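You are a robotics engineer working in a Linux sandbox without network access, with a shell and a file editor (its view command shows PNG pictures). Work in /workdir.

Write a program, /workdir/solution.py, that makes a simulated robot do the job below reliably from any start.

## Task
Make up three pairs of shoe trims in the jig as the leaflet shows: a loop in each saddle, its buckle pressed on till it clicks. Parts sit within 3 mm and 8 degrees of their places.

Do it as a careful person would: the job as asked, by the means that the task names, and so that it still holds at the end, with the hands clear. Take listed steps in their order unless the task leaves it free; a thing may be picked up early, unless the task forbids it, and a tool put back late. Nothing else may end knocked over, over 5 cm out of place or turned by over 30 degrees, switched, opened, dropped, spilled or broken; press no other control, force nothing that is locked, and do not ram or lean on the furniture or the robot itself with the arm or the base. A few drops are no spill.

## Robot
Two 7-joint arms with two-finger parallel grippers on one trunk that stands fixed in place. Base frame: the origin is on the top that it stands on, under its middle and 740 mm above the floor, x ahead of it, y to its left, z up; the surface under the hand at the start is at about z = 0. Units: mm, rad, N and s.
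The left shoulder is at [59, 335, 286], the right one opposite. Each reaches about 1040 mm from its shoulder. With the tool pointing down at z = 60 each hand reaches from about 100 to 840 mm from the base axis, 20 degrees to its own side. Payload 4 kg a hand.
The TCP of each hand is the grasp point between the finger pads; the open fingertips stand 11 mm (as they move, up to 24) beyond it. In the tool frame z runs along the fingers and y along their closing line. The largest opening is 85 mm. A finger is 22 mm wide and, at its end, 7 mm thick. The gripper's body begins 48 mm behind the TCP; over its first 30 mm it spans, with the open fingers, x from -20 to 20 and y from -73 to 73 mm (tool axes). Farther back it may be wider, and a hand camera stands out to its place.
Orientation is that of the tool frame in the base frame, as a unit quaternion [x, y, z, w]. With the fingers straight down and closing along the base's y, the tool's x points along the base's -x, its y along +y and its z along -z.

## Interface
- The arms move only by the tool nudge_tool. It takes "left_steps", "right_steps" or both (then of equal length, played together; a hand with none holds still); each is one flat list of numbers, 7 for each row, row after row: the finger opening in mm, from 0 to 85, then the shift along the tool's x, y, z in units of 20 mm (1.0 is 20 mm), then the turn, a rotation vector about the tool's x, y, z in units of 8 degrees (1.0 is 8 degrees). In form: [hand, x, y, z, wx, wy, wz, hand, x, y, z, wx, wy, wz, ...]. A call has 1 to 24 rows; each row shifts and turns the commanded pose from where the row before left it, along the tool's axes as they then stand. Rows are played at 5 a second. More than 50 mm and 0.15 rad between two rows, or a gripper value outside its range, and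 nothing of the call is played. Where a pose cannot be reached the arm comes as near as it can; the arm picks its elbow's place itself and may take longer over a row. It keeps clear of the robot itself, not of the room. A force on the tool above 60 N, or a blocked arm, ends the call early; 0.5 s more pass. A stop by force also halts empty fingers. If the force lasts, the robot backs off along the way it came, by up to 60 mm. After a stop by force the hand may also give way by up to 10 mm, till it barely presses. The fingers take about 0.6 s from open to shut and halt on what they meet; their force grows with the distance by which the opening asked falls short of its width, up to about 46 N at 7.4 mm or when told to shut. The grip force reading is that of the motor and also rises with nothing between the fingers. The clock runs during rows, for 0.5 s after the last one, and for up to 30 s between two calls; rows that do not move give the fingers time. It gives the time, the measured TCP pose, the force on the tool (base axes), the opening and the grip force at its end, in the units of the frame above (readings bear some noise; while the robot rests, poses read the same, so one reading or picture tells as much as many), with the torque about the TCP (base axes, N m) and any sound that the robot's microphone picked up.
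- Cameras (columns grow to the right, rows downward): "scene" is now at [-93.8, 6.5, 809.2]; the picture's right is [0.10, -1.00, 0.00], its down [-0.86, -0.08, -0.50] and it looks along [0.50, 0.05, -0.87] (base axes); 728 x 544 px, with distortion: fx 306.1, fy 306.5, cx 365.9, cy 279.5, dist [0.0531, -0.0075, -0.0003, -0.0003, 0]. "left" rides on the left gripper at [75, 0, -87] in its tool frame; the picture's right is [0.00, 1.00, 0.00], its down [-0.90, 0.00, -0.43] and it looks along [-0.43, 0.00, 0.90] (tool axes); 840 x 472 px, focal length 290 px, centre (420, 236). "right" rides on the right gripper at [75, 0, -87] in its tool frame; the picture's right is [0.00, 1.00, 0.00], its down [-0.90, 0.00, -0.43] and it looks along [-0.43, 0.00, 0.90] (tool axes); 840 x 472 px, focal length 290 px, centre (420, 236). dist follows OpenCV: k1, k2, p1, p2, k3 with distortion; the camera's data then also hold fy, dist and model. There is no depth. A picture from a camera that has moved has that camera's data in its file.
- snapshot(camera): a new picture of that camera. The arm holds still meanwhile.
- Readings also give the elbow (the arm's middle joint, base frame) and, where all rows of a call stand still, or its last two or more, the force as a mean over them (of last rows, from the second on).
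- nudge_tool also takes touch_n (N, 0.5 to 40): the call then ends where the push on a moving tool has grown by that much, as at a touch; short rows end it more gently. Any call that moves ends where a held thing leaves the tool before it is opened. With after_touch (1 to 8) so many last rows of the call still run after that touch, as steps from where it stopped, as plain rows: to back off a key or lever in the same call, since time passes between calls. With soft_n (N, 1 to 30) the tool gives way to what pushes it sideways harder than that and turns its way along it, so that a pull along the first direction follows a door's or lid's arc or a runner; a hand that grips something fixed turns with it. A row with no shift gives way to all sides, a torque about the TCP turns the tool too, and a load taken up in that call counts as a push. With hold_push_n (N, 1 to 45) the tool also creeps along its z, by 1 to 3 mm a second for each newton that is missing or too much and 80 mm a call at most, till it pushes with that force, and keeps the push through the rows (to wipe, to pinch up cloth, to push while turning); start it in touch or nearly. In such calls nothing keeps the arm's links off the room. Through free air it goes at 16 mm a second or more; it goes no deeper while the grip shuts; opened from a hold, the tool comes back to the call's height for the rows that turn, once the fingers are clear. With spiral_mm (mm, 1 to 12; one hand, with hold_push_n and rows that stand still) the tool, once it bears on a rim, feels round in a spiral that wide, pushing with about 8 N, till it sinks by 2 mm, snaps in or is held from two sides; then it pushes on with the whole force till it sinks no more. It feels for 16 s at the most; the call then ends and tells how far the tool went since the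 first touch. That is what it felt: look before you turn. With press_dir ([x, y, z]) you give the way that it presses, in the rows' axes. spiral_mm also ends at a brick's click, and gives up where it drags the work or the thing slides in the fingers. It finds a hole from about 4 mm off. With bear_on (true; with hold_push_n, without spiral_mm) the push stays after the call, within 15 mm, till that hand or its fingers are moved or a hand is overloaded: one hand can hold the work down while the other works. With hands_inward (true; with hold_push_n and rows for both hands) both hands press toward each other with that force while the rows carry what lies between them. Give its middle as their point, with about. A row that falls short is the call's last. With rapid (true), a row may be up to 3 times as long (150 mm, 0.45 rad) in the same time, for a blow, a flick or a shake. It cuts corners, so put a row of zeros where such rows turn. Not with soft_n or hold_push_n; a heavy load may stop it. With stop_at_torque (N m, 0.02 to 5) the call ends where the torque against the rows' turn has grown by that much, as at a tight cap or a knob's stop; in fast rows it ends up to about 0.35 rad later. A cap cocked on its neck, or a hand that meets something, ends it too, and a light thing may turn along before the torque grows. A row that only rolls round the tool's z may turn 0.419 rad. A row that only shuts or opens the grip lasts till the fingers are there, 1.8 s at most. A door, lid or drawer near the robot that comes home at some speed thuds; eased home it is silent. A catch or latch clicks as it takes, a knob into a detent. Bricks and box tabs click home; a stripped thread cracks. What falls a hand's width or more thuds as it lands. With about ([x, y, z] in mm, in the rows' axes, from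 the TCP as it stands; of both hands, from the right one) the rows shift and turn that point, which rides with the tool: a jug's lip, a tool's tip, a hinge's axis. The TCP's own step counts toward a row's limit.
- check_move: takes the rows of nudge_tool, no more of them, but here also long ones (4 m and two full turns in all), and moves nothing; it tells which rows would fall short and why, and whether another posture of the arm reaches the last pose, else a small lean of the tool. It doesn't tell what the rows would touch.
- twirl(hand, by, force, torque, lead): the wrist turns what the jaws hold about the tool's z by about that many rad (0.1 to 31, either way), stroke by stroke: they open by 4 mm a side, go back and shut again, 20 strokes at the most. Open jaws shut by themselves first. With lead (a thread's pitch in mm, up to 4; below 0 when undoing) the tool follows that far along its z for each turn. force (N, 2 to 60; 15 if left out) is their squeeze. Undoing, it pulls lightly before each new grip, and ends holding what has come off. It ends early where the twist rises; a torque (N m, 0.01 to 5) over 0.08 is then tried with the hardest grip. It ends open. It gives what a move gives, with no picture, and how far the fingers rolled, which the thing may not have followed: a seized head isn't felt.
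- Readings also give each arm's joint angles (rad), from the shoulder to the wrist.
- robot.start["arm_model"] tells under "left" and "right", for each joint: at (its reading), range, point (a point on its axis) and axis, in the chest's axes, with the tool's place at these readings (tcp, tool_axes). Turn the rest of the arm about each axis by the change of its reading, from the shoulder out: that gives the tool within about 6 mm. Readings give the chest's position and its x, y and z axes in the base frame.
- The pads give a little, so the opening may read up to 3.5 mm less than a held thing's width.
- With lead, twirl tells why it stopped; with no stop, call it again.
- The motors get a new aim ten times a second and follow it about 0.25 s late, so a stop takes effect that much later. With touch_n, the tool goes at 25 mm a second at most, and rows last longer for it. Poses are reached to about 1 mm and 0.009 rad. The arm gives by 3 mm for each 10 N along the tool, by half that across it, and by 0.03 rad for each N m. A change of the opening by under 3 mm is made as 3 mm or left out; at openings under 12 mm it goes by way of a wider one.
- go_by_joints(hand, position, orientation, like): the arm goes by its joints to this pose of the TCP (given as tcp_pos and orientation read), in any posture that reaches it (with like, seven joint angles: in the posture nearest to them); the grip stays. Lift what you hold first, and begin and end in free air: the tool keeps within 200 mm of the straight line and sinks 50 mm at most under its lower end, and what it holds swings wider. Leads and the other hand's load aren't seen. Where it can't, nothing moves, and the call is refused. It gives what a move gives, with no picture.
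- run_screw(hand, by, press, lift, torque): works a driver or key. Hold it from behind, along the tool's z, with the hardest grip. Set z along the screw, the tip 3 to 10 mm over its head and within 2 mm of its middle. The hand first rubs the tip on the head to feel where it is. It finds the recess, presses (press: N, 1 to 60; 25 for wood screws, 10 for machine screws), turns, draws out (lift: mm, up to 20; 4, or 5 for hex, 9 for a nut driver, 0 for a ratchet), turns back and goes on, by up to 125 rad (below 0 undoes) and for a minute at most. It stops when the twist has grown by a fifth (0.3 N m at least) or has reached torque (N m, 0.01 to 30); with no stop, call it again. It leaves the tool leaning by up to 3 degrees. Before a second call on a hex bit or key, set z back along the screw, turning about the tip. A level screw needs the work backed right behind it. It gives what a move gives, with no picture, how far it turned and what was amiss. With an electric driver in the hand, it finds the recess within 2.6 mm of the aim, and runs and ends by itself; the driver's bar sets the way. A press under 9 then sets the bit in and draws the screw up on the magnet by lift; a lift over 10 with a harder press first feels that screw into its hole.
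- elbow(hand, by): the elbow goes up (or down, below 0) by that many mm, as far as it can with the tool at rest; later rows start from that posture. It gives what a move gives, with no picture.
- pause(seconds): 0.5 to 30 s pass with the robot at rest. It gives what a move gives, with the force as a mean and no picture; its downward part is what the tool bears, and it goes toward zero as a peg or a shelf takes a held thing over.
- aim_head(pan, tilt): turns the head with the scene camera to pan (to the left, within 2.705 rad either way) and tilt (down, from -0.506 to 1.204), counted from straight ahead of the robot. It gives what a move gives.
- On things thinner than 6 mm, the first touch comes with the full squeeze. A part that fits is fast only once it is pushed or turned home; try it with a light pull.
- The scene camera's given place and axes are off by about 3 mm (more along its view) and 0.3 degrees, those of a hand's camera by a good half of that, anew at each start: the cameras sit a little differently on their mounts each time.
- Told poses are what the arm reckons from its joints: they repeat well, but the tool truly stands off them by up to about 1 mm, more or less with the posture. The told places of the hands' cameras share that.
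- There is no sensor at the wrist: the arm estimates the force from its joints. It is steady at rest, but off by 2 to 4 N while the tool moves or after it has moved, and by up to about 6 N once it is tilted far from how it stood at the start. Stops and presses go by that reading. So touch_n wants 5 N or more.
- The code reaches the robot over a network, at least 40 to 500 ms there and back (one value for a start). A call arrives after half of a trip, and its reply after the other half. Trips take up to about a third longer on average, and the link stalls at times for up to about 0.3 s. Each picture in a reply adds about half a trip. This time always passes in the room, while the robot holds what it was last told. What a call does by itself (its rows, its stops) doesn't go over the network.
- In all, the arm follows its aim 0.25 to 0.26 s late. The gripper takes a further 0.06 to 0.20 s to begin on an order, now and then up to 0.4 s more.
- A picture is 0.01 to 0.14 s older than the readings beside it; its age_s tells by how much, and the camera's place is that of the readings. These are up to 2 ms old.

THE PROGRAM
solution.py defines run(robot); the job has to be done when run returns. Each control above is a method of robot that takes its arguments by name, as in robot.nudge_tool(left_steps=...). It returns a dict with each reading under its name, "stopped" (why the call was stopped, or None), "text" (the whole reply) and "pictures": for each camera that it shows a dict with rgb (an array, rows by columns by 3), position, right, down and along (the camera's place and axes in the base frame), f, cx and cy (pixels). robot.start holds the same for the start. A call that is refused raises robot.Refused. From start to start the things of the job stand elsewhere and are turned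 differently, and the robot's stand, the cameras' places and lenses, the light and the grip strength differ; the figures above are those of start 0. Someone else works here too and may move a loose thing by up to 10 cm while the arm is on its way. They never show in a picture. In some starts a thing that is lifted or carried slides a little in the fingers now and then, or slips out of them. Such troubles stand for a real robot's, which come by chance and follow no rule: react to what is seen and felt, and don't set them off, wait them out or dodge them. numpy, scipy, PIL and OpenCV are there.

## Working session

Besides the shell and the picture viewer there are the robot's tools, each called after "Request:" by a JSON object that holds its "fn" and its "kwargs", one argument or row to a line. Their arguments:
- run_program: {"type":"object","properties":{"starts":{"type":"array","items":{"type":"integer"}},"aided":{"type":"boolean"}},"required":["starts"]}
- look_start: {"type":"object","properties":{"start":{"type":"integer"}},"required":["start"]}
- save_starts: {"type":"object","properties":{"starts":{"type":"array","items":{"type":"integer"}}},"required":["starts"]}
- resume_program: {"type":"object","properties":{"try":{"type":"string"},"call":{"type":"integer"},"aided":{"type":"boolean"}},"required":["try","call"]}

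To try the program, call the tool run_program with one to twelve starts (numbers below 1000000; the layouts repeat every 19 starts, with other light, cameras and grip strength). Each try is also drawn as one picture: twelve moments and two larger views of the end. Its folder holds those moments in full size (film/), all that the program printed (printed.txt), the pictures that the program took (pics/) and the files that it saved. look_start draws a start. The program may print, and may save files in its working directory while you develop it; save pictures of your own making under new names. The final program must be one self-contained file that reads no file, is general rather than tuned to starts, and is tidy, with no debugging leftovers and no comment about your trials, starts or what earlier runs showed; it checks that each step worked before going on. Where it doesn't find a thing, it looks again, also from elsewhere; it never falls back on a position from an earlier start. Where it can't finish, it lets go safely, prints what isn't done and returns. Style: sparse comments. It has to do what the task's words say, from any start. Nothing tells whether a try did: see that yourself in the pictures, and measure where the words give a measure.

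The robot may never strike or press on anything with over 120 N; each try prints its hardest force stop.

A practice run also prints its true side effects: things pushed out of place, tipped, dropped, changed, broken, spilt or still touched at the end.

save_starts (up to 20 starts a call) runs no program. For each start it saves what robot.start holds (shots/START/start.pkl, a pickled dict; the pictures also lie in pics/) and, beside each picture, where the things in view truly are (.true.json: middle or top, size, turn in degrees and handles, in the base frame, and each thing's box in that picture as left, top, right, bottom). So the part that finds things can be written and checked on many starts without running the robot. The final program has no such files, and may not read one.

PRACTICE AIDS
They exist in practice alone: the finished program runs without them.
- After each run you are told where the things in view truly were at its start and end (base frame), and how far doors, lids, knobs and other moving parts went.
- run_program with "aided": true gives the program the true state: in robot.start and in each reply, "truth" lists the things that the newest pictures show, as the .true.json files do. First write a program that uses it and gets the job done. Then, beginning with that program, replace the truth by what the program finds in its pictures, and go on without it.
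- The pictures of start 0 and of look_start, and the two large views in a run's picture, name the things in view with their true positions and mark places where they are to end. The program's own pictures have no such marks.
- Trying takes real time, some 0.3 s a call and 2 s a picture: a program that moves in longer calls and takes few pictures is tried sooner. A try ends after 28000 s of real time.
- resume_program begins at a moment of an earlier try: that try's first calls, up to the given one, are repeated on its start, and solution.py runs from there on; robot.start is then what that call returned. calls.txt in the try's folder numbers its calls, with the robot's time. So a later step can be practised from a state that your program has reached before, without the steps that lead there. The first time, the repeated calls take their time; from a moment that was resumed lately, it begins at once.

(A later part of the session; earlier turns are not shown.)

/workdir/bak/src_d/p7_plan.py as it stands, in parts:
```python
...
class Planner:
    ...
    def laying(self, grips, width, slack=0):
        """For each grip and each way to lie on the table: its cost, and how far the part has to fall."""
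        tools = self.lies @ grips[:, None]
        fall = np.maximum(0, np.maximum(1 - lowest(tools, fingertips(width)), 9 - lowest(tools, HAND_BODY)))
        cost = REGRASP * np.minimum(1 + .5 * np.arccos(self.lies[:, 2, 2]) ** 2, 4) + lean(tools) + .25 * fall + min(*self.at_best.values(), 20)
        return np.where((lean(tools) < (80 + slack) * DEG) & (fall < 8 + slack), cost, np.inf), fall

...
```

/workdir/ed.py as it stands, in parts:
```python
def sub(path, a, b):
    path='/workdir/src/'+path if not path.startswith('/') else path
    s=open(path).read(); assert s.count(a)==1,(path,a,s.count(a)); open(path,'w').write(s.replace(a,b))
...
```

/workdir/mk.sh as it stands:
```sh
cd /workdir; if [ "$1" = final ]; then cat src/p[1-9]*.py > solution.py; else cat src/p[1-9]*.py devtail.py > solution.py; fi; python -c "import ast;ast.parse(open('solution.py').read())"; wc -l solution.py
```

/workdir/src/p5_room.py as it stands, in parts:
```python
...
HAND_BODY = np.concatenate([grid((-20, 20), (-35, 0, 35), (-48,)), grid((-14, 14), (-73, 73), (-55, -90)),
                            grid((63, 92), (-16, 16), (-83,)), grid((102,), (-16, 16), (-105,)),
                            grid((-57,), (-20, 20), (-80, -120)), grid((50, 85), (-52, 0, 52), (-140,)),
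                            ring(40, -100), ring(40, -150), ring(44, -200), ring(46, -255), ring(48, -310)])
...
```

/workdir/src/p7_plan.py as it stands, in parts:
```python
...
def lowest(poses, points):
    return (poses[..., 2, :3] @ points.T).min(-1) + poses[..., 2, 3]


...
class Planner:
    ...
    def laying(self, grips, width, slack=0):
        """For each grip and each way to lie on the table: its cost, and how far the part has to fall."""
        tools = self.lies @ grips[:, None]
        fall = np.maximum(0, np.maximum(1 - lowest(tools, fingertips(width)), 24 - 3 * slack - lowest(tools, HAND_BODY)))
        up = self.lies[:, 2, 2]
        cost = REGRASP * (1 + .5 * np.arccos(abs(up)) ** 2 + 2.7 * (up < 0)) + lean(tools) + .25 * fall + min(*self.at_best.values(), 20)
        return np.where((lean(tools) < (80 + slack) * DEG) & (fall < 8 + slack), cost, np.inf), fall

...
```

```bash
cd /workdir; cat src/p4_match.py src/p6_arm.py
```

```text
# ---------------------------------------------------------------- finding things

def edge_field(views, area, step, z):
    """The direction of the edges that lie at height z, as a doubled angle, averaged over the views."""
    total, count = 0, 0
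    for view in views:
        top, known = view.from_above(view.image, area, step, z)
        top = np.log(top + 20)
        gx, gy = cv2.Sobel(top, -1, 0, 1) / 8, cv2.Sobel(top, -1, 1, 0) / 8
        xx, yy, xy = dot(gx, gx), dot(gy, gy), dot(gx, gy)
        total = total + np.dstack([xx - yy, 2 * xy]) * (known / (xx + yy + .04 ** 2))[..., None]
        count = count + known
    return (total / np.maximum(count, 1)[..., None]).astype('f4')


def match(field, points, weights, step, blur):
    """For every cell, the weighted sum of the field at these points when they are placed there."""
    half = int(norm(points[:, :2]).max() / step) + 2
    kernel = np.zeros((2 * half + 1, 2 * half + 1), 'f4')
    np.add.at(kernel, tuple(np.round(points[:, :2] / step + half).astype(int).T), weights)
    return cv2.GaussianBlur(cv2.filter2D(field, -1, kernel, borderType=cv2.BORDER_CONSTANT), (0, 0), blur / step)


def edge_match(field, points, tangents, step):
    angle = 2 * np.arctan2(tangents[:, 1], tangents[:, 0])
    return -sum(match(field[..., c], points, wave(angle), step, step / 2) for c, wave in enumerate((np.cos, np.sin)))


def colour_field(views, colour, area, step, z):
    """How much of this colour there is at height z, trusting near and steep views the most."""
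    total, count = 0, 1e-3
    for view in views:
        top, known = view.from_above(view.likeness(colour), area, step, z)
        eye = view.camera[:3, 3]
        weight = known * (eye[2] / (dot(cells(area, step) - eye[:2], cells(area, step) - eye[:2]) + eye[2] ** 2) * 300) ** 2
        total, count = total + weight * top / 255, count + weight
    return (total / count).astype('f4')


def peaks(scores, area, step, yaws, count, apart):
    """The best places in a stack of score maps, one map for each yaw: a list of (score, pose)."""
    best, xy, found = scores.max(0), cells(area, step), []
    for _ in range(count):
        i = np.unravel_index(best.argmax(), best.shape)
        found.append((best[i], pose([*xy[i], 0], Z * yaws[scores[:, i[0], i[1]].argmax()])))
        best = np.where(norm(xy - xy[i]) < apart, -np.inf, best)
    return found


def spot_fixture(shape, views, area, step, yaws, count=1):
    level = abs(shape.points[:, 2:] - shape.levels).argmin(1)
    fields = [edge_field(views, area, step, z) for z in shape.levels]
    scores = np.array([sum(edge_match(field, moved(T, shape.points[level == k]), turned(T, shape.tangents[level == k]), step)
                           for k, field in enumerate(fields)) for T in spin(Z, yaws)])
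    return peaks(scores / len(shape.points), area, step, yaws, count, 120)


def spot_part(shape, colour, views, area, step, z, count=1):
    field, yaws = colour_field(views, colour, area, step, z), np.arange(0, 180, 12) * DEG
    beside = shape.points + 5.5 * shape.outward
    beside = beside[abs(beside[:, :2]).max(1) > 17]
    points = np.concatenate([shape.face, beside])
    weights = np.r_[np.full(len(shape.face), 1 / len(shape.face)), np.full(len(beside), -.8 / len(beside))]
    scores = np.array([match(field, moved(T, points), weights, step, 1.5) for T in spin(Z, yaws)])
    return [(score, pose(Z * z) @ T) for score, T in peaks(scores, area, step, yaws, count, 26)]


def tints(colour):
    """Weights for lightness and two hues. Silver's highlights would outshine its outline."""
    return np.array([[.12 if colour == 'silver' else .3] * 3, [3, -3, 0], [0, 2, -2]], 'f4').T


def edge_hints(view, shape, points, tangents, reach, colour=None):
    """Search across each model edge for the edge in the picture.

    Gives how many pixels away it is, how that changes as the point moves, and how strong the edge is.
    """
    camera = view.camera
    uv = view.pixels(points)
    along = unit(view.pixels(points + .2 * tangents) - uv)
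    across = along[..., ::-1] * [1, -1]
    p = moved(inv(camera), points)
    depth = np.maximum(p[..., 2:], 1)
    rate = turned(camera, np.concatenate([across, -dot(across, p[..., :2])[..., None] / depth], -1)) * view.focal[0] / depth
    step = .5 if reach < 4 else 1
    steps = np.arange(-reach - 3, reach + 3.01, step)
    line = uv[..., None, :] + steps[:, None] * across[..., None, :]
    profile = sum(view.sample(view.image, line + k * along[..., None, :]) for k in (-1, 0, 1)) / 3
    if shape is BUCKLE:
        slope = contrast = norm(np.gradient(np.log(profile + 10) @ tints(colour), step, axis=-2))
    else:
        slope = norm(np.gradient(profile, step, axis=-2))
        contrast = slope / (profile.mean(-1) + 25)
    crest = (slope >= np.roll(slope, 1, -1)) & (slope >= np.roll(slope, -1, -1)) & (abs(steps) <= reach)
    merit = crest * np.minimum(contrast, .3 if shape is BUCKLE else .15) * np.exp(-(steps / reach) ** 2)
    merit[shape.bright[:, None] & (np.gradient(profile.sum(-1), axis=-1) < 0)] *= .1
    if colour:
        like, k = view.sample(view.likeness(colour), line) / 255, round(1.5 / step)
        merit = merit * (.15 + .85 * np.clip(np.roll(like, k, -1) - .6 * np.roll(like, -k, -1), 0, 1))
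    k = np.clip(merit.argmax(-1), 1, len(steps) - 2)[..., None]
    before, at, after = (np.take_along_axis(slope, k + d, -1)[..., 0] for d in (-1, 0, 1))
    offset = steps[k[..., 0]] + step * np.clip(.5 * (before - after) / np.minimum(before - 2 * at + after, -1e-6), -1, 1)
    return offset, rate, np.clip(merit.max(-1) / .06, 0, 1), view.shows(uv) & (p[..., 2] > 30)


def solve(jacobian, offsets, weights, scale, stiffness):
    """A robust least-squares step."""
    step = np.zeros(jacobian.shape[:-2] + jacobian.shape[-1:])
    for width in (3 * scale, scale, scale, scale):
        w = weights / (1 + ((offsets - dot(jacobian, step[..., None, :])) / width) ** 2) ** 2
        weighted = np.swapaxes(jacobian * w[..., None], -1, -2)
        step = np.linalg.solve(weighted @ jacobian + np.diag(stiffness), weighted @ offsets[..., None])[..., 0]
    return step


def twist_rates(T, points, rate):
    """How the offsets change as the frame T shifts along and turns about its own axes."""
    rate = turned(inv(T), rate)
    return np.concatenate([rate, np.cross(moved(inv(T), points), rate)], -1)


FLAT = np.array([.1, .1, 1e9, 1e12, 1e12, 100])
LEVEL = np.array([.3, .3, .3, 1e12, 1e12, 100])
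PLANAR = np.array([.3, .3, 1e9, 1e12, 1e12, 100])
PINCHED = np.array([.3, .3, .3, 1e12, 100, 100])
FREE = np.array([.3, .3, .3, 100, 100, 100])
NUDGES = pose(np.array([(0, 0, 0), X, -X, Y, -Y]))


def calibrate(lens, views, jig):
    """Fit the camera's seat on the hand and the jig's pose together. Gives that pose and the share of edges that agree."""
    for reach in (6, 6, 4, 3, 3, 2, 1.5, 1.5):
        found = []
        for view in views:
            points, tangents, visible = JIG.outline(moved(inv(jig), view.camera[None, :3, 3]))
            points = moved(jig, points)
            offset, rate, strength, shown = edge_hints(view, JIG, points, turned(jig, tangents), reach)
            rates = np.hstack([twist_rates(jig, points, rate), -twist_rates(view.camera, points, rate)])
            found.append((rates, offset, strength * visible * shown, visible * shown))
        rates, offsets, weights, counted = map(np.concatenate, zip(*found))
        step = solve(rates, offsets, weights, reach / 3, np.r_[FLAT, 1, 1, 1, 3e4, 3e4, 3e4])
        jig, lens.offset = jig @ pose(step[:3], step[3:6]), lens.offset @ pose(step[6:9], step[9:])
    return jig, (weights * (abs(offsets) < .6)).sum() / max(counted.sum(), 1)


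def refine(shape, views, poses, reaches, stiffness=FREE, colour=None):
    """Pull each of the poses onto the edges in the views. Gives them, and how well each point of the outline agrees.

    A seventh unknown lets the outline swell or shrink, since shiny rims look thinner than they are.
    """
    for reach in reaches:
        found = []
        for view in views:
            points, tangents, visible = shape.outline(moved(inv(poses), view.camera[None, :3, 3]))
            points = moved(poses, points)
            offset, rate, strength, shown = edge_hints(view, shape, points, turned(poses, tangents), reach, colour)
            rates = np.concatenate([twist_rates(poses, points, rate), norm(rate)[..., None]], -1)
            found.append((rates, offset, strength * visible * shown, visible * shown))
        rates, offsets, weights, counted = (np.concatenate(column, 1) for column in zip(*found))
        step = solve(rates, offsets, weights, reach / 3, np.r_[stiffness, shape.firmness * len(views)])
        poses = poses @ pose(step[:, :3], step[:, 3:6])
    agree = weights * np.exp(-((offsets - dot(rates, step[:, None])) / .8) ** 2)
    sides = np.tile(shape.sides, len(views)).astype(float)
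    seen = counted @ sides.T
    weakest = np.where(seen > 2, agree @ sides.T / np.maximum(seen, 1), 1).min(1)
    overall = agree.sum(1) / np.maximum(counted.sum(1), .5 * len(shape.points))
    return poses, overall * np.sqrt(np.minimum(1, weakest / .35 + .1))


def adjusted(jig, views):
    """The jig's pose as these views have it, or the given one if they don't show it well."""
    poses, scores = refine(JIG, views, jig @ NUDGES @ NUDGES, (4, 3, 2, 2), FLAT)
    scores[norm(poses[:, :3, 3] - jig[:3, 3]) > 2.5] = 0
    return poses[scores.argmax()] if scores.max() > .3 else jig


def fit_rest(views, guesses):
    """The rest's pose and a score. Its rails also fit fairly well when they are off by their own width."""
    starts = np.array(guesses)[:, None] @ pose(grid((0, 3, -3), (0, 3, -3, 18, -18), (0,)))
    poses, scores = refine(REST, views, starts.reshape(-1, 4, 4), (4, 3, 2, 2), FLAT)
    return poses[scores.argmax()], scores.max()


def around(T, radius):
    return T[0, 3] - radius, T[0, 3] + radius, T[1, 3] - radius, T[1, 3] + radius


def coloured(shape, colour, views, poses):
    """How much of the part's face has this colour."""
    uv = [view.pixels(moved(poses, shape.face)) for view in views]
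    shown = np.array([view.shows(p) for view, p in zip(views, uv)])
    like = np.array([view.sample(view.likeness(colour), p) / 255 for view, p in zip(views, uv)])
    return (like * shown).sum((0, 2)) / np.maximum(shown.sum((0, 2)), len(shape.face) / 3)


LEANS = pose(turn=np.array([(0, 0, 0), (22, 0, 0), (-22, 0, 0), (0, 18, 0), (0, -18, 0), (50, 0, 0), (-50, 0, 0)]) * DEG)
LIES = np.concatenate([LEANS, spin(X, np.pi) @ LEANS])
ROLLS = spin(X, np.arange(0, 360, 18) * DEG)


def levelled(T):
    """The same pose with its tilt taken out."""
    return pose(T[:3, 3], Z * yaw(T))


def best_fit(shape, colour, views, poses, stages, stiffness=FREE):
    """Refine the poses in stages of (reaches, how many to keep). Gives the best one and its score."""
    for reaches, keep in stages:
        poses, agree = refine(shape, views, poses, reaches, stiffness, colour)
        scores = agree * np.sqrt(coloured(shape, colour, views, poses))
        best = np.argsort(-scores)[:keep]
        poses, scores = poses[best], scores[best]
    return poses[0], scores[0]


def blob(colour, views, near, radius):
    """The middle and the long axis of the space near there that has this colour in all views."""
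    across = np.arange(-radius - 30, radius + 31, 2)
    points = np.stack(np.meshgrid(near[0, 3] + across, near[1, 3] + across, np.arange(0, 64, 2)), -1)
    like = np.min([view.sample(cv2.dilate(view.likeness(colour), None), view.pixels(points)) for view in views], 0) / 255
    points, like, centre = points[like > .3], like[like > .3], near[:3, 3]
    for _ in range(4):
        weights = like * np.exp(-(norm(points - centre) / 34) ** 4)
        if weights.sum() < 5:
            return near
        centre = weights @ points / weights.sum()
    along = np.linalg.eigh(np.cov((points - centre)[:, :2].T, aweights=weights))[1][:, 1]
    return pose(centre, Z * np.arctan2(along[1], along[0]))


def fit_part(shape, colour, views, near, radius=24):
    """Find the part near there, however it lies. Gives its pose and a score."""
    spots = [spot_part(shape, colour, views, around(near, radius + 45), 1.5, z, 3) for z in (6, 15, 24, 33)]
    spots = sorted(((s, T) for level in spots for s, T in level if norm(T[:2, 3] - near[:2, 3]) < radius), key=lambda spot: -spot[0])
    spots = np.array([T for _, T in spots[:2]] + [levelled(near)])
    starts = np.concatenate([*(spots[:, None] @ LIES), blob(colour, views, near, radius) @ ROLLS, near[None]])
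    T, score = best_fit(shape, colour, views, starts, (((8, 6, 5), 12), ((4, 3, 3), 4), ((2, 2, 2), 1)))
    if shape is BUCKLE:
        starts = np.concatenate([levelled(T) @ NUDGES, spots])
        flat, flat_score = best_fit(shape, colour, views, starts, (((4, 3, 3, 2, 2), 1),), LEVEL)
        if flat_score > .86 * score:
            return flat, flat_score
    return T, score


def best_views(views, T, count=3):
    """The nearest views that show this place whole."""
    rim = moved(pose(T[:3, 3]), ring(28, 0))
    showing = [view for view in views if view.shows(view.pixels(rim)).mean() > .8]
    return sorted(showing, key=lambda view: norm(view.camera[:3, 3] - T[:3, 3]))[:count]


# ---------------------------------------------------------------- arms

UPPER_ARM, FOREARM, HAND_LENGTH = 420.8, 314.4, 309.5
SWIVELS = np.array([0, 15, -15, 32, -32]) * DEG
DETOURS = pose(sorted(grid((0, -70, -140, 70), (0,), (30, 90, 180, 280)), key=norm))
LIFTS = sorted(grid((0,), (-.08, -.2, -.35, -.5, -.7), (0,), (0, .15, .35, .6, -.2), (0,), (0,), (0,)), key=norm)


def zyz(R, sign):
    """Angles about z, y and z that make up these rotations, with the middle one of the given sign."""
    return (np.arctan2(sign * R[..., 1, 2], sign * R[..., 0, 2]), sign * np.arccos(np.clip(R[..., 2, 2], -1, 1)),
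            np.arctan2(sign * R[..., 2, 1], -sign * R[..., 2, 0]))


class Arm:
    def __init__(self, robot, name):
        self.robot, self.name, self.lens = robot, name, Lens()
        self.side = 1 if name == 'left' else -1
        self.shoulder = np.array([60, 330 * self.side, 286])
        self.signs = np.array([-self.side, 1, self.side, 1, self.side, 1, self.side])
        self.limits = np.array(robot.start['arm_model'][name]['range'])
        self.reading, self.sounds, self.load, self.jig = robot.start, [], np.zeros((0, 3)), None
        self.aim, self.opening = self.tool, min(85, self.width)

    @property
    def tool(self):
        return pose(self.reading[f'{self.name}_tcp_pos'], Rotation.from_quat(self.reading[f'{self.name}_orientation']).as_rotvec())

    @property
    def joints(self):
        return np.array(self.reading[f'{self.name}_joint angles'])

    @property
    def width(self):
        return self.reading[f'{self.name}_grip_width']

    @property
    def holding(self):
        return self.width > self.opening + 1

    def tool_at(self, joints):
        a = np.moveaxis(joints * self.signs, -1, 0)
        return (pose(self.shoulder) @ spin(Z, a[0]) @ spin(Y, a[1]) @ pose(Z * UPPER_ARM, a[2][..., None] * Z) @ spin(Y, a[3])
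                @ pose(Z * FOREARM, a[4][..., None] * Z) @ spin(Y, a[5]) @ pose(Z * HAND_LENGTH, (a[6] + np.pi)[..., None] * Z))

    def postures(self, tools):
        """Ten postures for each tool pose, with a cost for each that is infinite where it is out of reach."""
        tools = tools[..., None, :, :]
        wrist = tools[..., :3, 3] - HAND_LENGTH * tools[..., :3, 2] - self.shoulder
        bend = np.arccos(np.clip((dot(wrist, wrist) - UPPER_ARM ** 2 - FOREARM ** 2) / (2 * UPPER_ARM * FOREARM), -1, 1))
        lean = np.arccos(unit(wrist)[..., 2]) - np.arctan2(FOREARM * np.sin(bend), UPPER_ARM + FOREARM * np.cos(bend))
        swivel = np.tile(SWIVELS, 2)
        upper = spin(unit(wrist), swivel) @ spin(Z, np.arctan2(wrist[..., 1], wrist[..., 0])) @ spin(Y, lean)
        hand = inv(upper @ spin(Y, bend)) @ tools @ spin(Z, np.pi)
        q = np.stack(np.broadcast_arrays(*zyz(upper, np.where(upper[..., 2, 0] > 0, -1, 1)), bend,
                                         *zyz(hand, np.repeat([1, -1], len(SWIVELS)))), -1) * self.signs
        room = np.minimum(q - self.limits[:, 0], self.limits[:, 1] - q)
        awkward = np.hypot(np.sin(np.minimum(abs(q[..., 5]), 1)), .5 * np.cos(q[..., 4]))
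        cost = (abs(swivel) + abs(q[..., 2]) + 4 * np.maximum(0, .3 - room[..., [4, 5, 6]]).sum(-1)
                + 4 * np.maximum(0, .1 - room[..., 3]) + 5 * np.maximum(0, .4 - awkward) + 1.2 * (q[..., 5] < 0) * abs(q[..., 4]))
        return q, np.where((room > [.1, .1, .1, .025, .1, .1, .1]).all(-1) & (bend > .4) & (abs(q[..., 0]) < 2.2), cost, np.inf)

    def travel(self, joints):
        return abs(joints - self.joints).max(-1)

    def note(self, reading):
        self.reading = reading
        if reading.get('heard'):
            self.sounds.append(str(reading['heard']))
        if reading['stopped']:
            self.aim = self.tool
        return not reading['stopped']

    def clicked(self):
        return any('snap' in sound or 'click' in sound for sound in self.sounds)

    def route(self, goal, clear):
        """Postures by which the joints can get to the goal while the hand stays clear, or None."""
        def free(a, b, leaving=False):
            n = int(abs(b - a).max() / .025) + 2
            tools = self.tool_at(a + (b - a) * np.linspace(0, 1, n)[:, None])
            ok = clear(tools)
            if leaving:
                ok |= (norm(tools[:, :3, 3] - tools[0, :3, 3]) < 50) & (np.cumsum(ok) == 0) & (tools[:, 2, 3] > tools[0, 2, 3] - 2)
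            return ok.all()

        start = self.joints
        if free(start, goal, True):
            return [goal]
        tools = self.tool_at(start + (goal - start) * np.array([[.5], [.2], [.8], [0], [1]]))
        vias = (DETOURS[:, None] @ tools).reshape(-1, 4, 4)
        q, cost = self.postures(vias[clear(vias)])
        cost = cost + abs(q - start).max(-1) + abs(q - goal).max(-1)
        ways = [[via[costs.argmin()], goal] for via, costs in zip(q, cost) if costs.min() < np.inf]
        ways += [[start + lift, goal + lift, goal] for lift in LIFTS if max(start[3], goal[3]) + lift[3] < self.limits[3, 1] - .03]
        return next((way for way in ways if free(start, way[0], True) and all(map(free, way, way[1:]))), None)

    def swing(self, goal, clear):
        """Go to this posture through free air. False if there is no way or the move was cut short."""
        route = self.route(goal, clear)
        return route is not None and all(self.move_joints(q) for q in route)

    def move_joints(self, q, halvings=2):
        T = self.tool_at(q)
        try:
            reading = self.robot.go_by_joints(hand=self.name, position=T[:3, 3].tolist(), like=q.tolist(),
                                              orientation=Rotation.from_matrix(T[:3, :3]).as_quat().tolist())
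        except self.robot.Refused:
            return halvings > 0 and all(self.move_joints(part, halvings - 1) for part in ((self.joints + q) / 2, q))
        self.aim = T
        return self.note(reading) and norm(self.tool[:3, 3] - T[:3, 3]) < 5

    def rows(self, target, step):
        change = inv(self.aim) @ target
        shift, turn = change[:3, 3], rotvec(change)
        n = int(np.clip(np.ceil(max(norm(shift) / step, norm(turn) / .1)), 1, 24))
        shifts = turned(spin(-turn, np.arange(n) / n), shift[None] / n)[:, 0]
        return np.column_stack([np.full(n, self.opening), shifts / 20, np.tile(turn / n / (8 * DEG), (n, 1))]).ravel().tolist()

    def slide(self, target, step=20, **options):
        """Go to this pose in a straight line. False if the move was cut short."""
        reading = self.robot.nudge_tool(**{f'{self.name}_steps': self.rows(target, step)}, **options)
        self.aim = target
        return self.note(reading)

    def can_slide(self, target):
        return 'fall short' not in self.robot.check_move(**{f'{self.name}_steps': self.rows(target, 10)})['text']

    def stay(self, rows, **options):
        return self.note(self.robot.nudge_tool(**{f'{self.name}_steps': [float(self.opening), 0, 0, 0, 0, 0, 0] * rows}, **options))

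    def push(self, force, rows=6, **options):
        """Bear straight down with this force."""
        self.stay(rows, hold_push_n=force, press_dir=(-self.tool[2, :3]).tolist(), **options)
        self.aim = self.tool

    def grip(self, opening):
        self.opening = opening
        return self.stay(3)

    def view(self):
        return View(self.robot.snapshot(camera=self.name)['pictures'][self.name], self.lens, self.width)
```

```bash
cd /workdir; cat src/p5_room.py; cat ed.py cz lg
```

```text
# ---------------------------------------------------------------- keeping clear

def ring(radius, z):
    angle = np.arange(8) * np.pi / 4
    return np.stack([radius * np.cos(angle), radius * np.sin(angle), np.full(8, z)], 1)


def paired(points, opening):
    one = points + [0, opening / 2, fingertip(opening)]
    return np.concatenate([one, one * [1, -1, 1]])


def fingertips(opening):
    return paired(grid((-11, -5.5, 0, 5.5, 11), (0, 3.5, 7), (0,)), opening)


def fingers(opening):
    """Points on the two fingers, in the tool frame."""
    shaft = np.concatenate([grid((-11, 11), (0, 7), (-5, -12, -20, -29)), grid((-8, 0, 8), (13,), (-5, -12, -20, -29)),
                            grid((-18, 0, 18), (2, 20), (-38,)), grid((-13, 13), (33,), (-42,))])
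    return np.concatenate([fingertips(opening), paired(shaft, opening)])


HAND_BODY = np.concatenate([grid((-20, 20), (-35, 0, 35), (-48,)), grid((-14, 14), (-73, 73), (-55, -90)),
                            grid((63, 92), (-16, 16), (-83,)), grid((102,), (-16, 16), (-105,)),
                            grid((-57,), (-20, 20), (-80, -120)), grid((50, 85), (-52, 0, 52), (-140,)),
                            ring(40, -100), ring(40, -150), ring(44, -200), ring(46, -255), ring(48, -310)])


def disc(radius):
    return cv2.getStructuringElement(cv2.MORPH_ELLIPSE, (2 * radius + 1,) * 2)


def index(points):
    i = np.clip(np.round(points[..., 0] - AREA[0]), 0, AREA[1] - AREA[0] - 1)
    j = np.clip(np.round(points[..., 1] - AREA[2]), 0, AREA[3] - AREA[2] - 1)
    return i.astype(int), j.astype(int)


def gap(heights, points):
    """How far the lowest of these points is above what lies under it."""
    return (points[..., 2] - heights[index(points)]).min(-1)


def fixed_heights():
    """The robot's own feet and trunk, and a fence round the work area that keeps the hands off the wall."""
    xy = cells(AREA, 1)
    heights = np.zeros(xy.shape[:2], 'f4')
    heights[(xy[..., 0] > AREA[1] - 20) | (abs(xy[..., 1]) > AREA[3] - 5)] = 2000
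    heights[(norm(xy) < 48) | (abs(xy) < 40).all(-1)] = 100
    heights[(xy[..., 0] < -15) & (abs(xy[..., 1]) < 30)] = 900
    heights[norm(abs(xy - [60, 0]) - [0, 330]) < 48] = 340
    return heights


def leaflet_heights(view, beyond):
    """The leaflets are the white things behind the jig; they lean back from their lower edges."""
    area, step = (beyond, AREA[1], AREA[2], AREA[3]), 4
    top, known = view.from_above(view.rgb / view.lens.table, area, step, 0)
    white = ((top.min(2) > 1.22) & (top.max(2) < 1.3 * top.min(2)) & known).astype('u1')
    white = cv2.morphologyEx(white, cv2.MORPH_CLOSE, np.ones((5, 5), 'u1'))
    white = cv2.morphologyEx(white, cv2.MORPH_OPEN, np.ones((3, 13), 'u1'))
    front = grey_opening(np.where(white.any(0), beyond + step * white.argmax(0), AREA[1] - 30), 25).repeat(step)
    return np.interp(np.arange(AREA[0], AREA[1])[:, None] - front, (-1, 12, 117), (0, 44, 275)).astype('f4')


def stamp_fixture(heights, shape, T):
    for low, high in shape.boxes[np.argsort(shape.boxes[:, 1, 2])]:
        corners = moved(T, rectangle(low[0], high[0], low[1], high[1], 0)[:, 0])
        corners = np.round((corners[:, 1::-1] - [AREA[2], AREA[0]]) * 16).astype('i4')
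        cv2.fillConvexPoly(heights, corners, float(high[2]), shift=4)


class Item:
    def __init__(self, shape, colour, T, score=1):
        self.shape, self.colour, self.pose, self.score = shape, colour, T, score

    def like(self, other):
        return self.shape is other.shape and self.colour == other.colour

    def distance(self, T):
        return norm(self.pose[:3, 3] - T[:3, 3])

    def lies_on(self, rest):
        return (abs((inv(rest) @ self.pose)[:2, 3]) < REST.boxes[0, 1, :2]).all()


class Room:
    """What stands on the table, as far as it is known."""

    def __init__(self, scene, jig):
        self.jig, self.rests, self.homes, self.loose, self.seated, self.traces = jig, [], [], [], {}, []
        self.find_walls(scene)
        self.clutter = np.zeros_like(self.walls)

    def find_walls(self, scene):
        """Note the tall things, and the height above which a hand may travel freely."""
        self.walls = np.maximum(fixed_heights(), leaflet_heights(scene, self.jig[0, 3] + 90))
        self.ceiling = np.maximum(cv2.dilate(self.walls, disc(12)) + 12, 72)

    def seat(self, shape, saddle):
        return self.jig @ pose(SADDLES[saddle] + Z * shape.seat)

    def heights(self, without=()):
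        heights = np.zeros_like(self.walls)
        for shape, T in [(REST, T) for T in self.rests] + [(JIG, self.jig)]:
            stamp_fixture(heights, shape, T)
        for item in [*self.loose, *self.seated.values()]:
            if item not in without:
                skin = moved(item.pose, item.shape.skin)
                np.maximum.at(heights, index(skin), skin[:, 2])
        return np.maximum(heights, self.walls)

    def hover(self, tools, points, along):
        """The tool poses drawn back, in the given directions, until the hand is above all that is near."""
        rise = np.clip(4 - gap(self.ceiling, moved(tools, points)), 30, 150)
        return pose(along * (rise / along[..., 2])[..., None]) @ tools

    def on_table(self, T):
        return T[0, 3] > 5 and self.walls[index(T[:3, 3])] < 15

    def in_place(self, item, saddle):
        error = inv(self.seat(item.shape, saddle)) @ item.pose
        return (norm(error[:2, 3]) < 2.2 and abs(error[2, 3]) < (2.3 if item.shape is LOOP else 4)
                and abs(error[0, 1]) < 5 * DEG and error[2, 2] > np.cos(8 * DEG))

    def trace(self, item, T):
        self.traces.append(Item(item.shape, item.colour, T))

    def trust(self, item):
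        """The item's score against that of a clear sighting. A poorer one will do where such a part may have fallen."""
        expected = any(item.like(trace) and norm((item.pose - trace.pose)[:2, 3]) < 130 for trace in self.traces)
        return item.score / item.shape.sure * (1.7 if expected else 1)

    def covered(self, saddle):
        """Whether a buckle hides this saddle's loop."""
        return any(item.shape is BUCKLE and item.distance(self.seat(BUCKLE, saddle)) < 30 for item in [*self.loose, *self.seated.values()])

    def waiting(self, shape, colour):
        """The saddles that still wait for such a part."""
        return [saddle for saddle in range(len(SADDLES)) if WANTED[shape][saddle % 3] == colour and (shape, saddle) not in self.seated]

    def in_the_way(self, item, shape, saddle):
        skin = moved(inv(self.seat(shape, saddle)) @ item.pose, item.shape.skin)
        return ((abs(skin[:, :2]) < (36, 30)).all(1) & (skin[:, 2] > -7)).any()

    def phantom(self, item):
        """Whether this is only another sighting of a part that is already in the jig."""
        for other in self.seated.values():
            alike, over = other.colour == item.colour, (abs((inv(other.pose) @ item.pose)[:2, 3]) < (45, 12)).all()
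            if item.distance(other.pose) < 14 and (alike or item.shape is LOOP or other.shape is BUCKLE):
                return True
            if alike and over and item.score < .7 * item.shape.sure:
                return True
        return False

    def settle(self, item, views):
        """Correct the fit: a buckle on level ground lies flat, and no part lies inside what bears it."""
        heights, skin = self.heights([item, *self.loose]), item.shape.skin
        if item.shape is BUCKLE and abs(item.pose[2, 2]) > np.cos(14 * DEG):
            face_up = item.pose[2, 2] > 0
            flat = levelled(item.pose) @ spin(X, 0 if face_up else np.pi)
            ground = heights[index(moved(flat, np.array([X, -X]) * (25 if face_up else 6)))]
            excess = moved(flat, skin)[:, 2].min() - ground[0]
            if ground[0] == ground[1] < 20 and abs(excess) < 4.5:
                item.pose = best_fit(BUCKLE, item.colour, views, pose(-Z * excess) @ flat @ NUDGES, (((4, 3, 3, 2, 2), 1),), PLANAR)[0]
        item.pose = pose(Z * np.clip(-.3 - gap(cv2.erode(heights, disc(2)), moved(item.pose, skin)), 0, 3)) @ item.pose

    def find_rests(self, views, area):
        spots = spot_fixture(REST, views, area, 2.5, np.arange(0, 180, 3) * DEG, 5)
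        spots = [T for score, T in spots if score > .3 and norm(T[:3, 3] - self.jig[:3, 3]) > 130]
        self.rests = [fit_rest(best_views(views, T, 4) or views, [T])[0] for T in spots]
        self.homes = self.homes or [T[:3, 3].copy() for T in self.rests]

    def follow_rests(self, views, item):
        """Note where the rests near this part now stand; what lies on them has moved with them."""
        for rest in self.rests:
            if item.distance(rest) > 160:
                continue
            (_, spot), = spot_fixture(REST, views, around(rest, 140), 2.5, yaw(rest) + np.arange(-9, 10, 3) * DEG)
            T, score = fit_rest(views, [rest, spot])
            if score > .45:
                for other in self.loose:
                    if other.lies_on(rest):
                        other.pose = T @ inv(rest) @ other.pose
                rest[:] = T

    def may_drag(self, item, shifts):
        """For which of these shifts the rest under the part would stay near its place, even if it slid along."""
        for rest in filter(item.lies_on, self.rests):
            drift = min((rest[:3, 3] - home for home in self.homes), key=norm)
            return norm(drift + shifts) <= max(42, norm(drift))
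        return np.ones(len(shifts), bool)

    def find_parts(self, views, area):
        found = []
        for shape, colour in [(shape, colour) for shape in WANTED for colour in WANTED[shape] if self.waiting(shape, colour)]:
            spots = spot_part(shape, colour, views, area, 2, 14 if shape is LOOP else 22, 16)
            spots = [T for hint, T in spots if hint > .12 and self.on_table(T)][:8]
            for trace in [trace for trace in self.traces if trace.shape is shape and trace.colour == colour][-2:]:
                nearby = spot_part(shape, colour, views, around(trace.pose, 130), 2, 20, 5)
                spots += [T for hint, T in nearby if hint > .04 and self.on_table(T) and all(norm((T - other)[:2, 3]) > 12 for other in spots)]
            found += [Item(shape, colour, *fit_part(shape, colour, best_views(views, T), T)) for T in spots if best_views(views, T)]
        self.loose = []
        for item in sorted(found, key=lambda item: -item.score / item.shape.sure):
            known = any(item.distance(other.pose) < 16 or (item.colour == other.colour and item.distance(other.pose) < 27)
                        for other in self.loose)
            if self.trust(item) > .45 and self.on_table(item.pose) and -3 < item.pose[2, 3] < 80 and not known and not self.phantom(item):
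                self.loose.append(item)
                self.settle(item, best_views(views, item.pose) or views[:1])

    def find_clutter(self, views, area):
        """Whatever is neither bare table nor known counts as an obstacle, and so does what was not seen."""
        bare = np.zeros(self.walls.shape, bool)
        seen = (colour_field(views, 'table', area, 2, 0) > .35).repeat(2, 0).repeat(2, 1)
        i, j = index(np.array([area[0], area[2]]))
        bare[i:i + seen.shape[0], j:j + seen.shape[1]] = seen
        unknown = ~bare & (cv2.dilate(self.heights(), disc(12)) == 0)
        self.clutter = 66 * cv2.morphologyEx(unknown.astype('f4'), cv2.MORPH_OPEN, disc(3))
def sub(path, a, b):
    path='/workdir/src/'+path if not path.startswith('/') else path
    s=open(path).read(); assert s.count(a)==1,(path,a,s.count(a)); open(path,'w').write(s.replace(a,b))
def between(path, a, b, new):
    path='/workdir/src/'+path if not path.startswith('/') else path
    s=open(path).read(); assert s.count(a)==1,(path,a,s.count(a)); i=s.index(a); j=s.index(b,i+1) if b else len(s); open(path,'w').write(s[:i]+new+s[j:])
#!/bin/sh
# story without the plain successes
./ch $1 ${2:-0} ${3:-99999} 999 ${5:-200} | grep -vE '^#[0-9]+ [a-zA-Z]+ \[[^]]*\] y\S+ t\S+ i:[0-9.]+( t[0-9]+ e\[[^]]*\][0-9]+)? p:[LR] w29/[0-9]+ insT sitsT( pressT)?( sitsT\*? A[0-9]+)? *$' | head -${4:-70}
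#!/bin/sh
# lg RUN fromcall tocall [maxlines]
awk -v a=$2 -v b=$3 '{n=$1; sub("#","",n); if (n ~ /^[0-9]+$/) last=n+0; if (last>=a && last<=b) print}' /workdir/runs/$1/log.txt | sed 's/  */ /g; s/\[ /[/g; s/part-in-tool//g; s/nudge_tool//; s/stopped: stopped in row//; s/heard: None//' | cut -c1-${5:-150} | head -${4:-70}
```

```bash
cd /workdir; cp -r src bak/src_e; python - <<'E'
from ed import *
sub('p7_plan.py',"24 - 3 * slack - lowest(tools, HAND_BODY)","9 - lowest(tools, HAND_BODY)")
E
sh mk.sh; (timeout 500 python /tmp/t2.py 1 > /tmp/o1.txt 2>&1 &) ; timeout 500 python /tmp/t2.py 13 > /tmp/o13.txt 2>&1; sleep 20; cat /tmp/o1.txt /tmp/o13.txt | cut -c1-220
```

```text
1756 solution.py
jig [312.28  98.52   0.  ]
buckle [335. -63.] y15: r29/0 r1>[360. -60.] t180/0 r1; l29/60 r2>[400. -60.] t62/58 r2; r29/0 r2 OK 1s
buckle [454. 320.] y1: r29/60 r2>[380. -60.] t62/58 r2; l29/0 r2 OK 1s
buckle [ 423. -228.] y-97: r29/60 r2>[ 380. -220.] t62/58 r2; r29/0 r1 OK 1s
buckle [150. 353.] y-165: l29/60 r1>[480. 340.] t62/58 r2; l29/0 r1 OK 1s
buckle [479. 435.] y-113: l29/60 r2>[480. 340.] t62/58 r3; l29/0 r1 OK 1s
buckle [436. 402.] y129: l29/0 r1>[480. 380.] t180/0 r1; l29/60 r1>[480. 340.] t62/58 r2; l29/0 r1 OK 1s
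buckle [171. 185.] y30: r29/0 r2>[ 380. -140.] t180/0 r1; r29/60 r2>[ 380. -100.] t62/58 r2; r29/0 r2 OK 1s
buckle [176. 362.] y21: r29/0 r2>[ 380. -140.] t180/0 r1; r29/60 r2>[ 380. -100.] t62/58 r2; r29/0 r2 OK 1s
buckle [116. 155.] y107: l29/60 r1>[480. 340.] t62/58 r2; l29/0 r1 OK 1s
loop [ 349. -112.] y-21: r29/42 r1>[380. -60.] t62/76 r2; r29/0 r2 OK 2s
loop [328. 445.] y-19: l29/48 r1>[480. 380.] t62/70 r2; l29/0 r1 OK 2s
loop [ 467. -241.] y-49: r66/0 r1>[ 380. -140.] t180/0 r2; r29/60 r2>[ 360. -140.] t62/58 r2; r29/0 r1 OK 3s
loop [472. 419.] y54: l29/42 r1>[480. 380.] t62/76 r2; l29/0 r1 OK 2s
jig [ 312.02 -300.83   -0.  ]
buckle [  96. -639.] y-67: r29/0 r1>[ 220. -700.] t180/0 r1; r29/60 r1>[ 220. -700.] t62/58 r2; r29/0 r1 OK 1s
buckle [ 445. -226.] y-98: r55/0 r1>[420. -60.] t180/0 r1; r29/60 r2>[420.  20.] t62/58 r2; r29/0 r2 OK 1s
buckle [ 406. -649.] y-51: r29/0 r1>[ 340. -700.] t180/0 r1; r29/60 r1>[ 380. -620.] t62/58 r2; r29/0 r1 OK 1s
buckle [  93. -140.] y63: r29/60 r1>[ 420. -460.] t62/58 r2; r29/0 r1 OK 1s
buckle [479.  36.] y-113: l29/0 r2>[440.  20.] t180/0 r1; l29/60 r2>[440.  20.] t62/58 r2; r29/0 r2 OK 1s
buckle [ 340. -169.] y140: r29/0 r1>[420. -60.] t180/0 r1; r29/60 r2>[420.  20.] t62/58 r2; r29/0 r2 OK 1s
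buckle [ 134. -146.] y-171: l29/60 r1>[140.  60.] t62/58 r2; r29/0 r1 OK 1s
buckle [436.   3.] y129: r29/60 r2>[420.  20.] t62/58 r2; r29/0 r2 OK 1s
buckle [ 171. -215.] y30: l29/0 r1>[480.  20.] t180/0 r1; r29/60 r2>[480.  20.] t62/58 r1; r29/0 r2 OK 1s
loop [ 413. -100.] y86: r29/60 r2>[ 420. -140.] t62/58 r2; r29/0 r1 OK 2s
loop [ 431. -610.] y121: r29/42 r1>[ 420. -580.] t62/76 r2; r29/0 r1 OK 2s
loop [ 140. -336.] y-73: r29/54 r1>[ 420. -460.] t62/64 r2; r29/0 r1 OK 2s
loop [ 116. -245.] y107: r29/42 r1>[ 420. -580.] t62/76 r3; r29/0 r1 OK 2s
```

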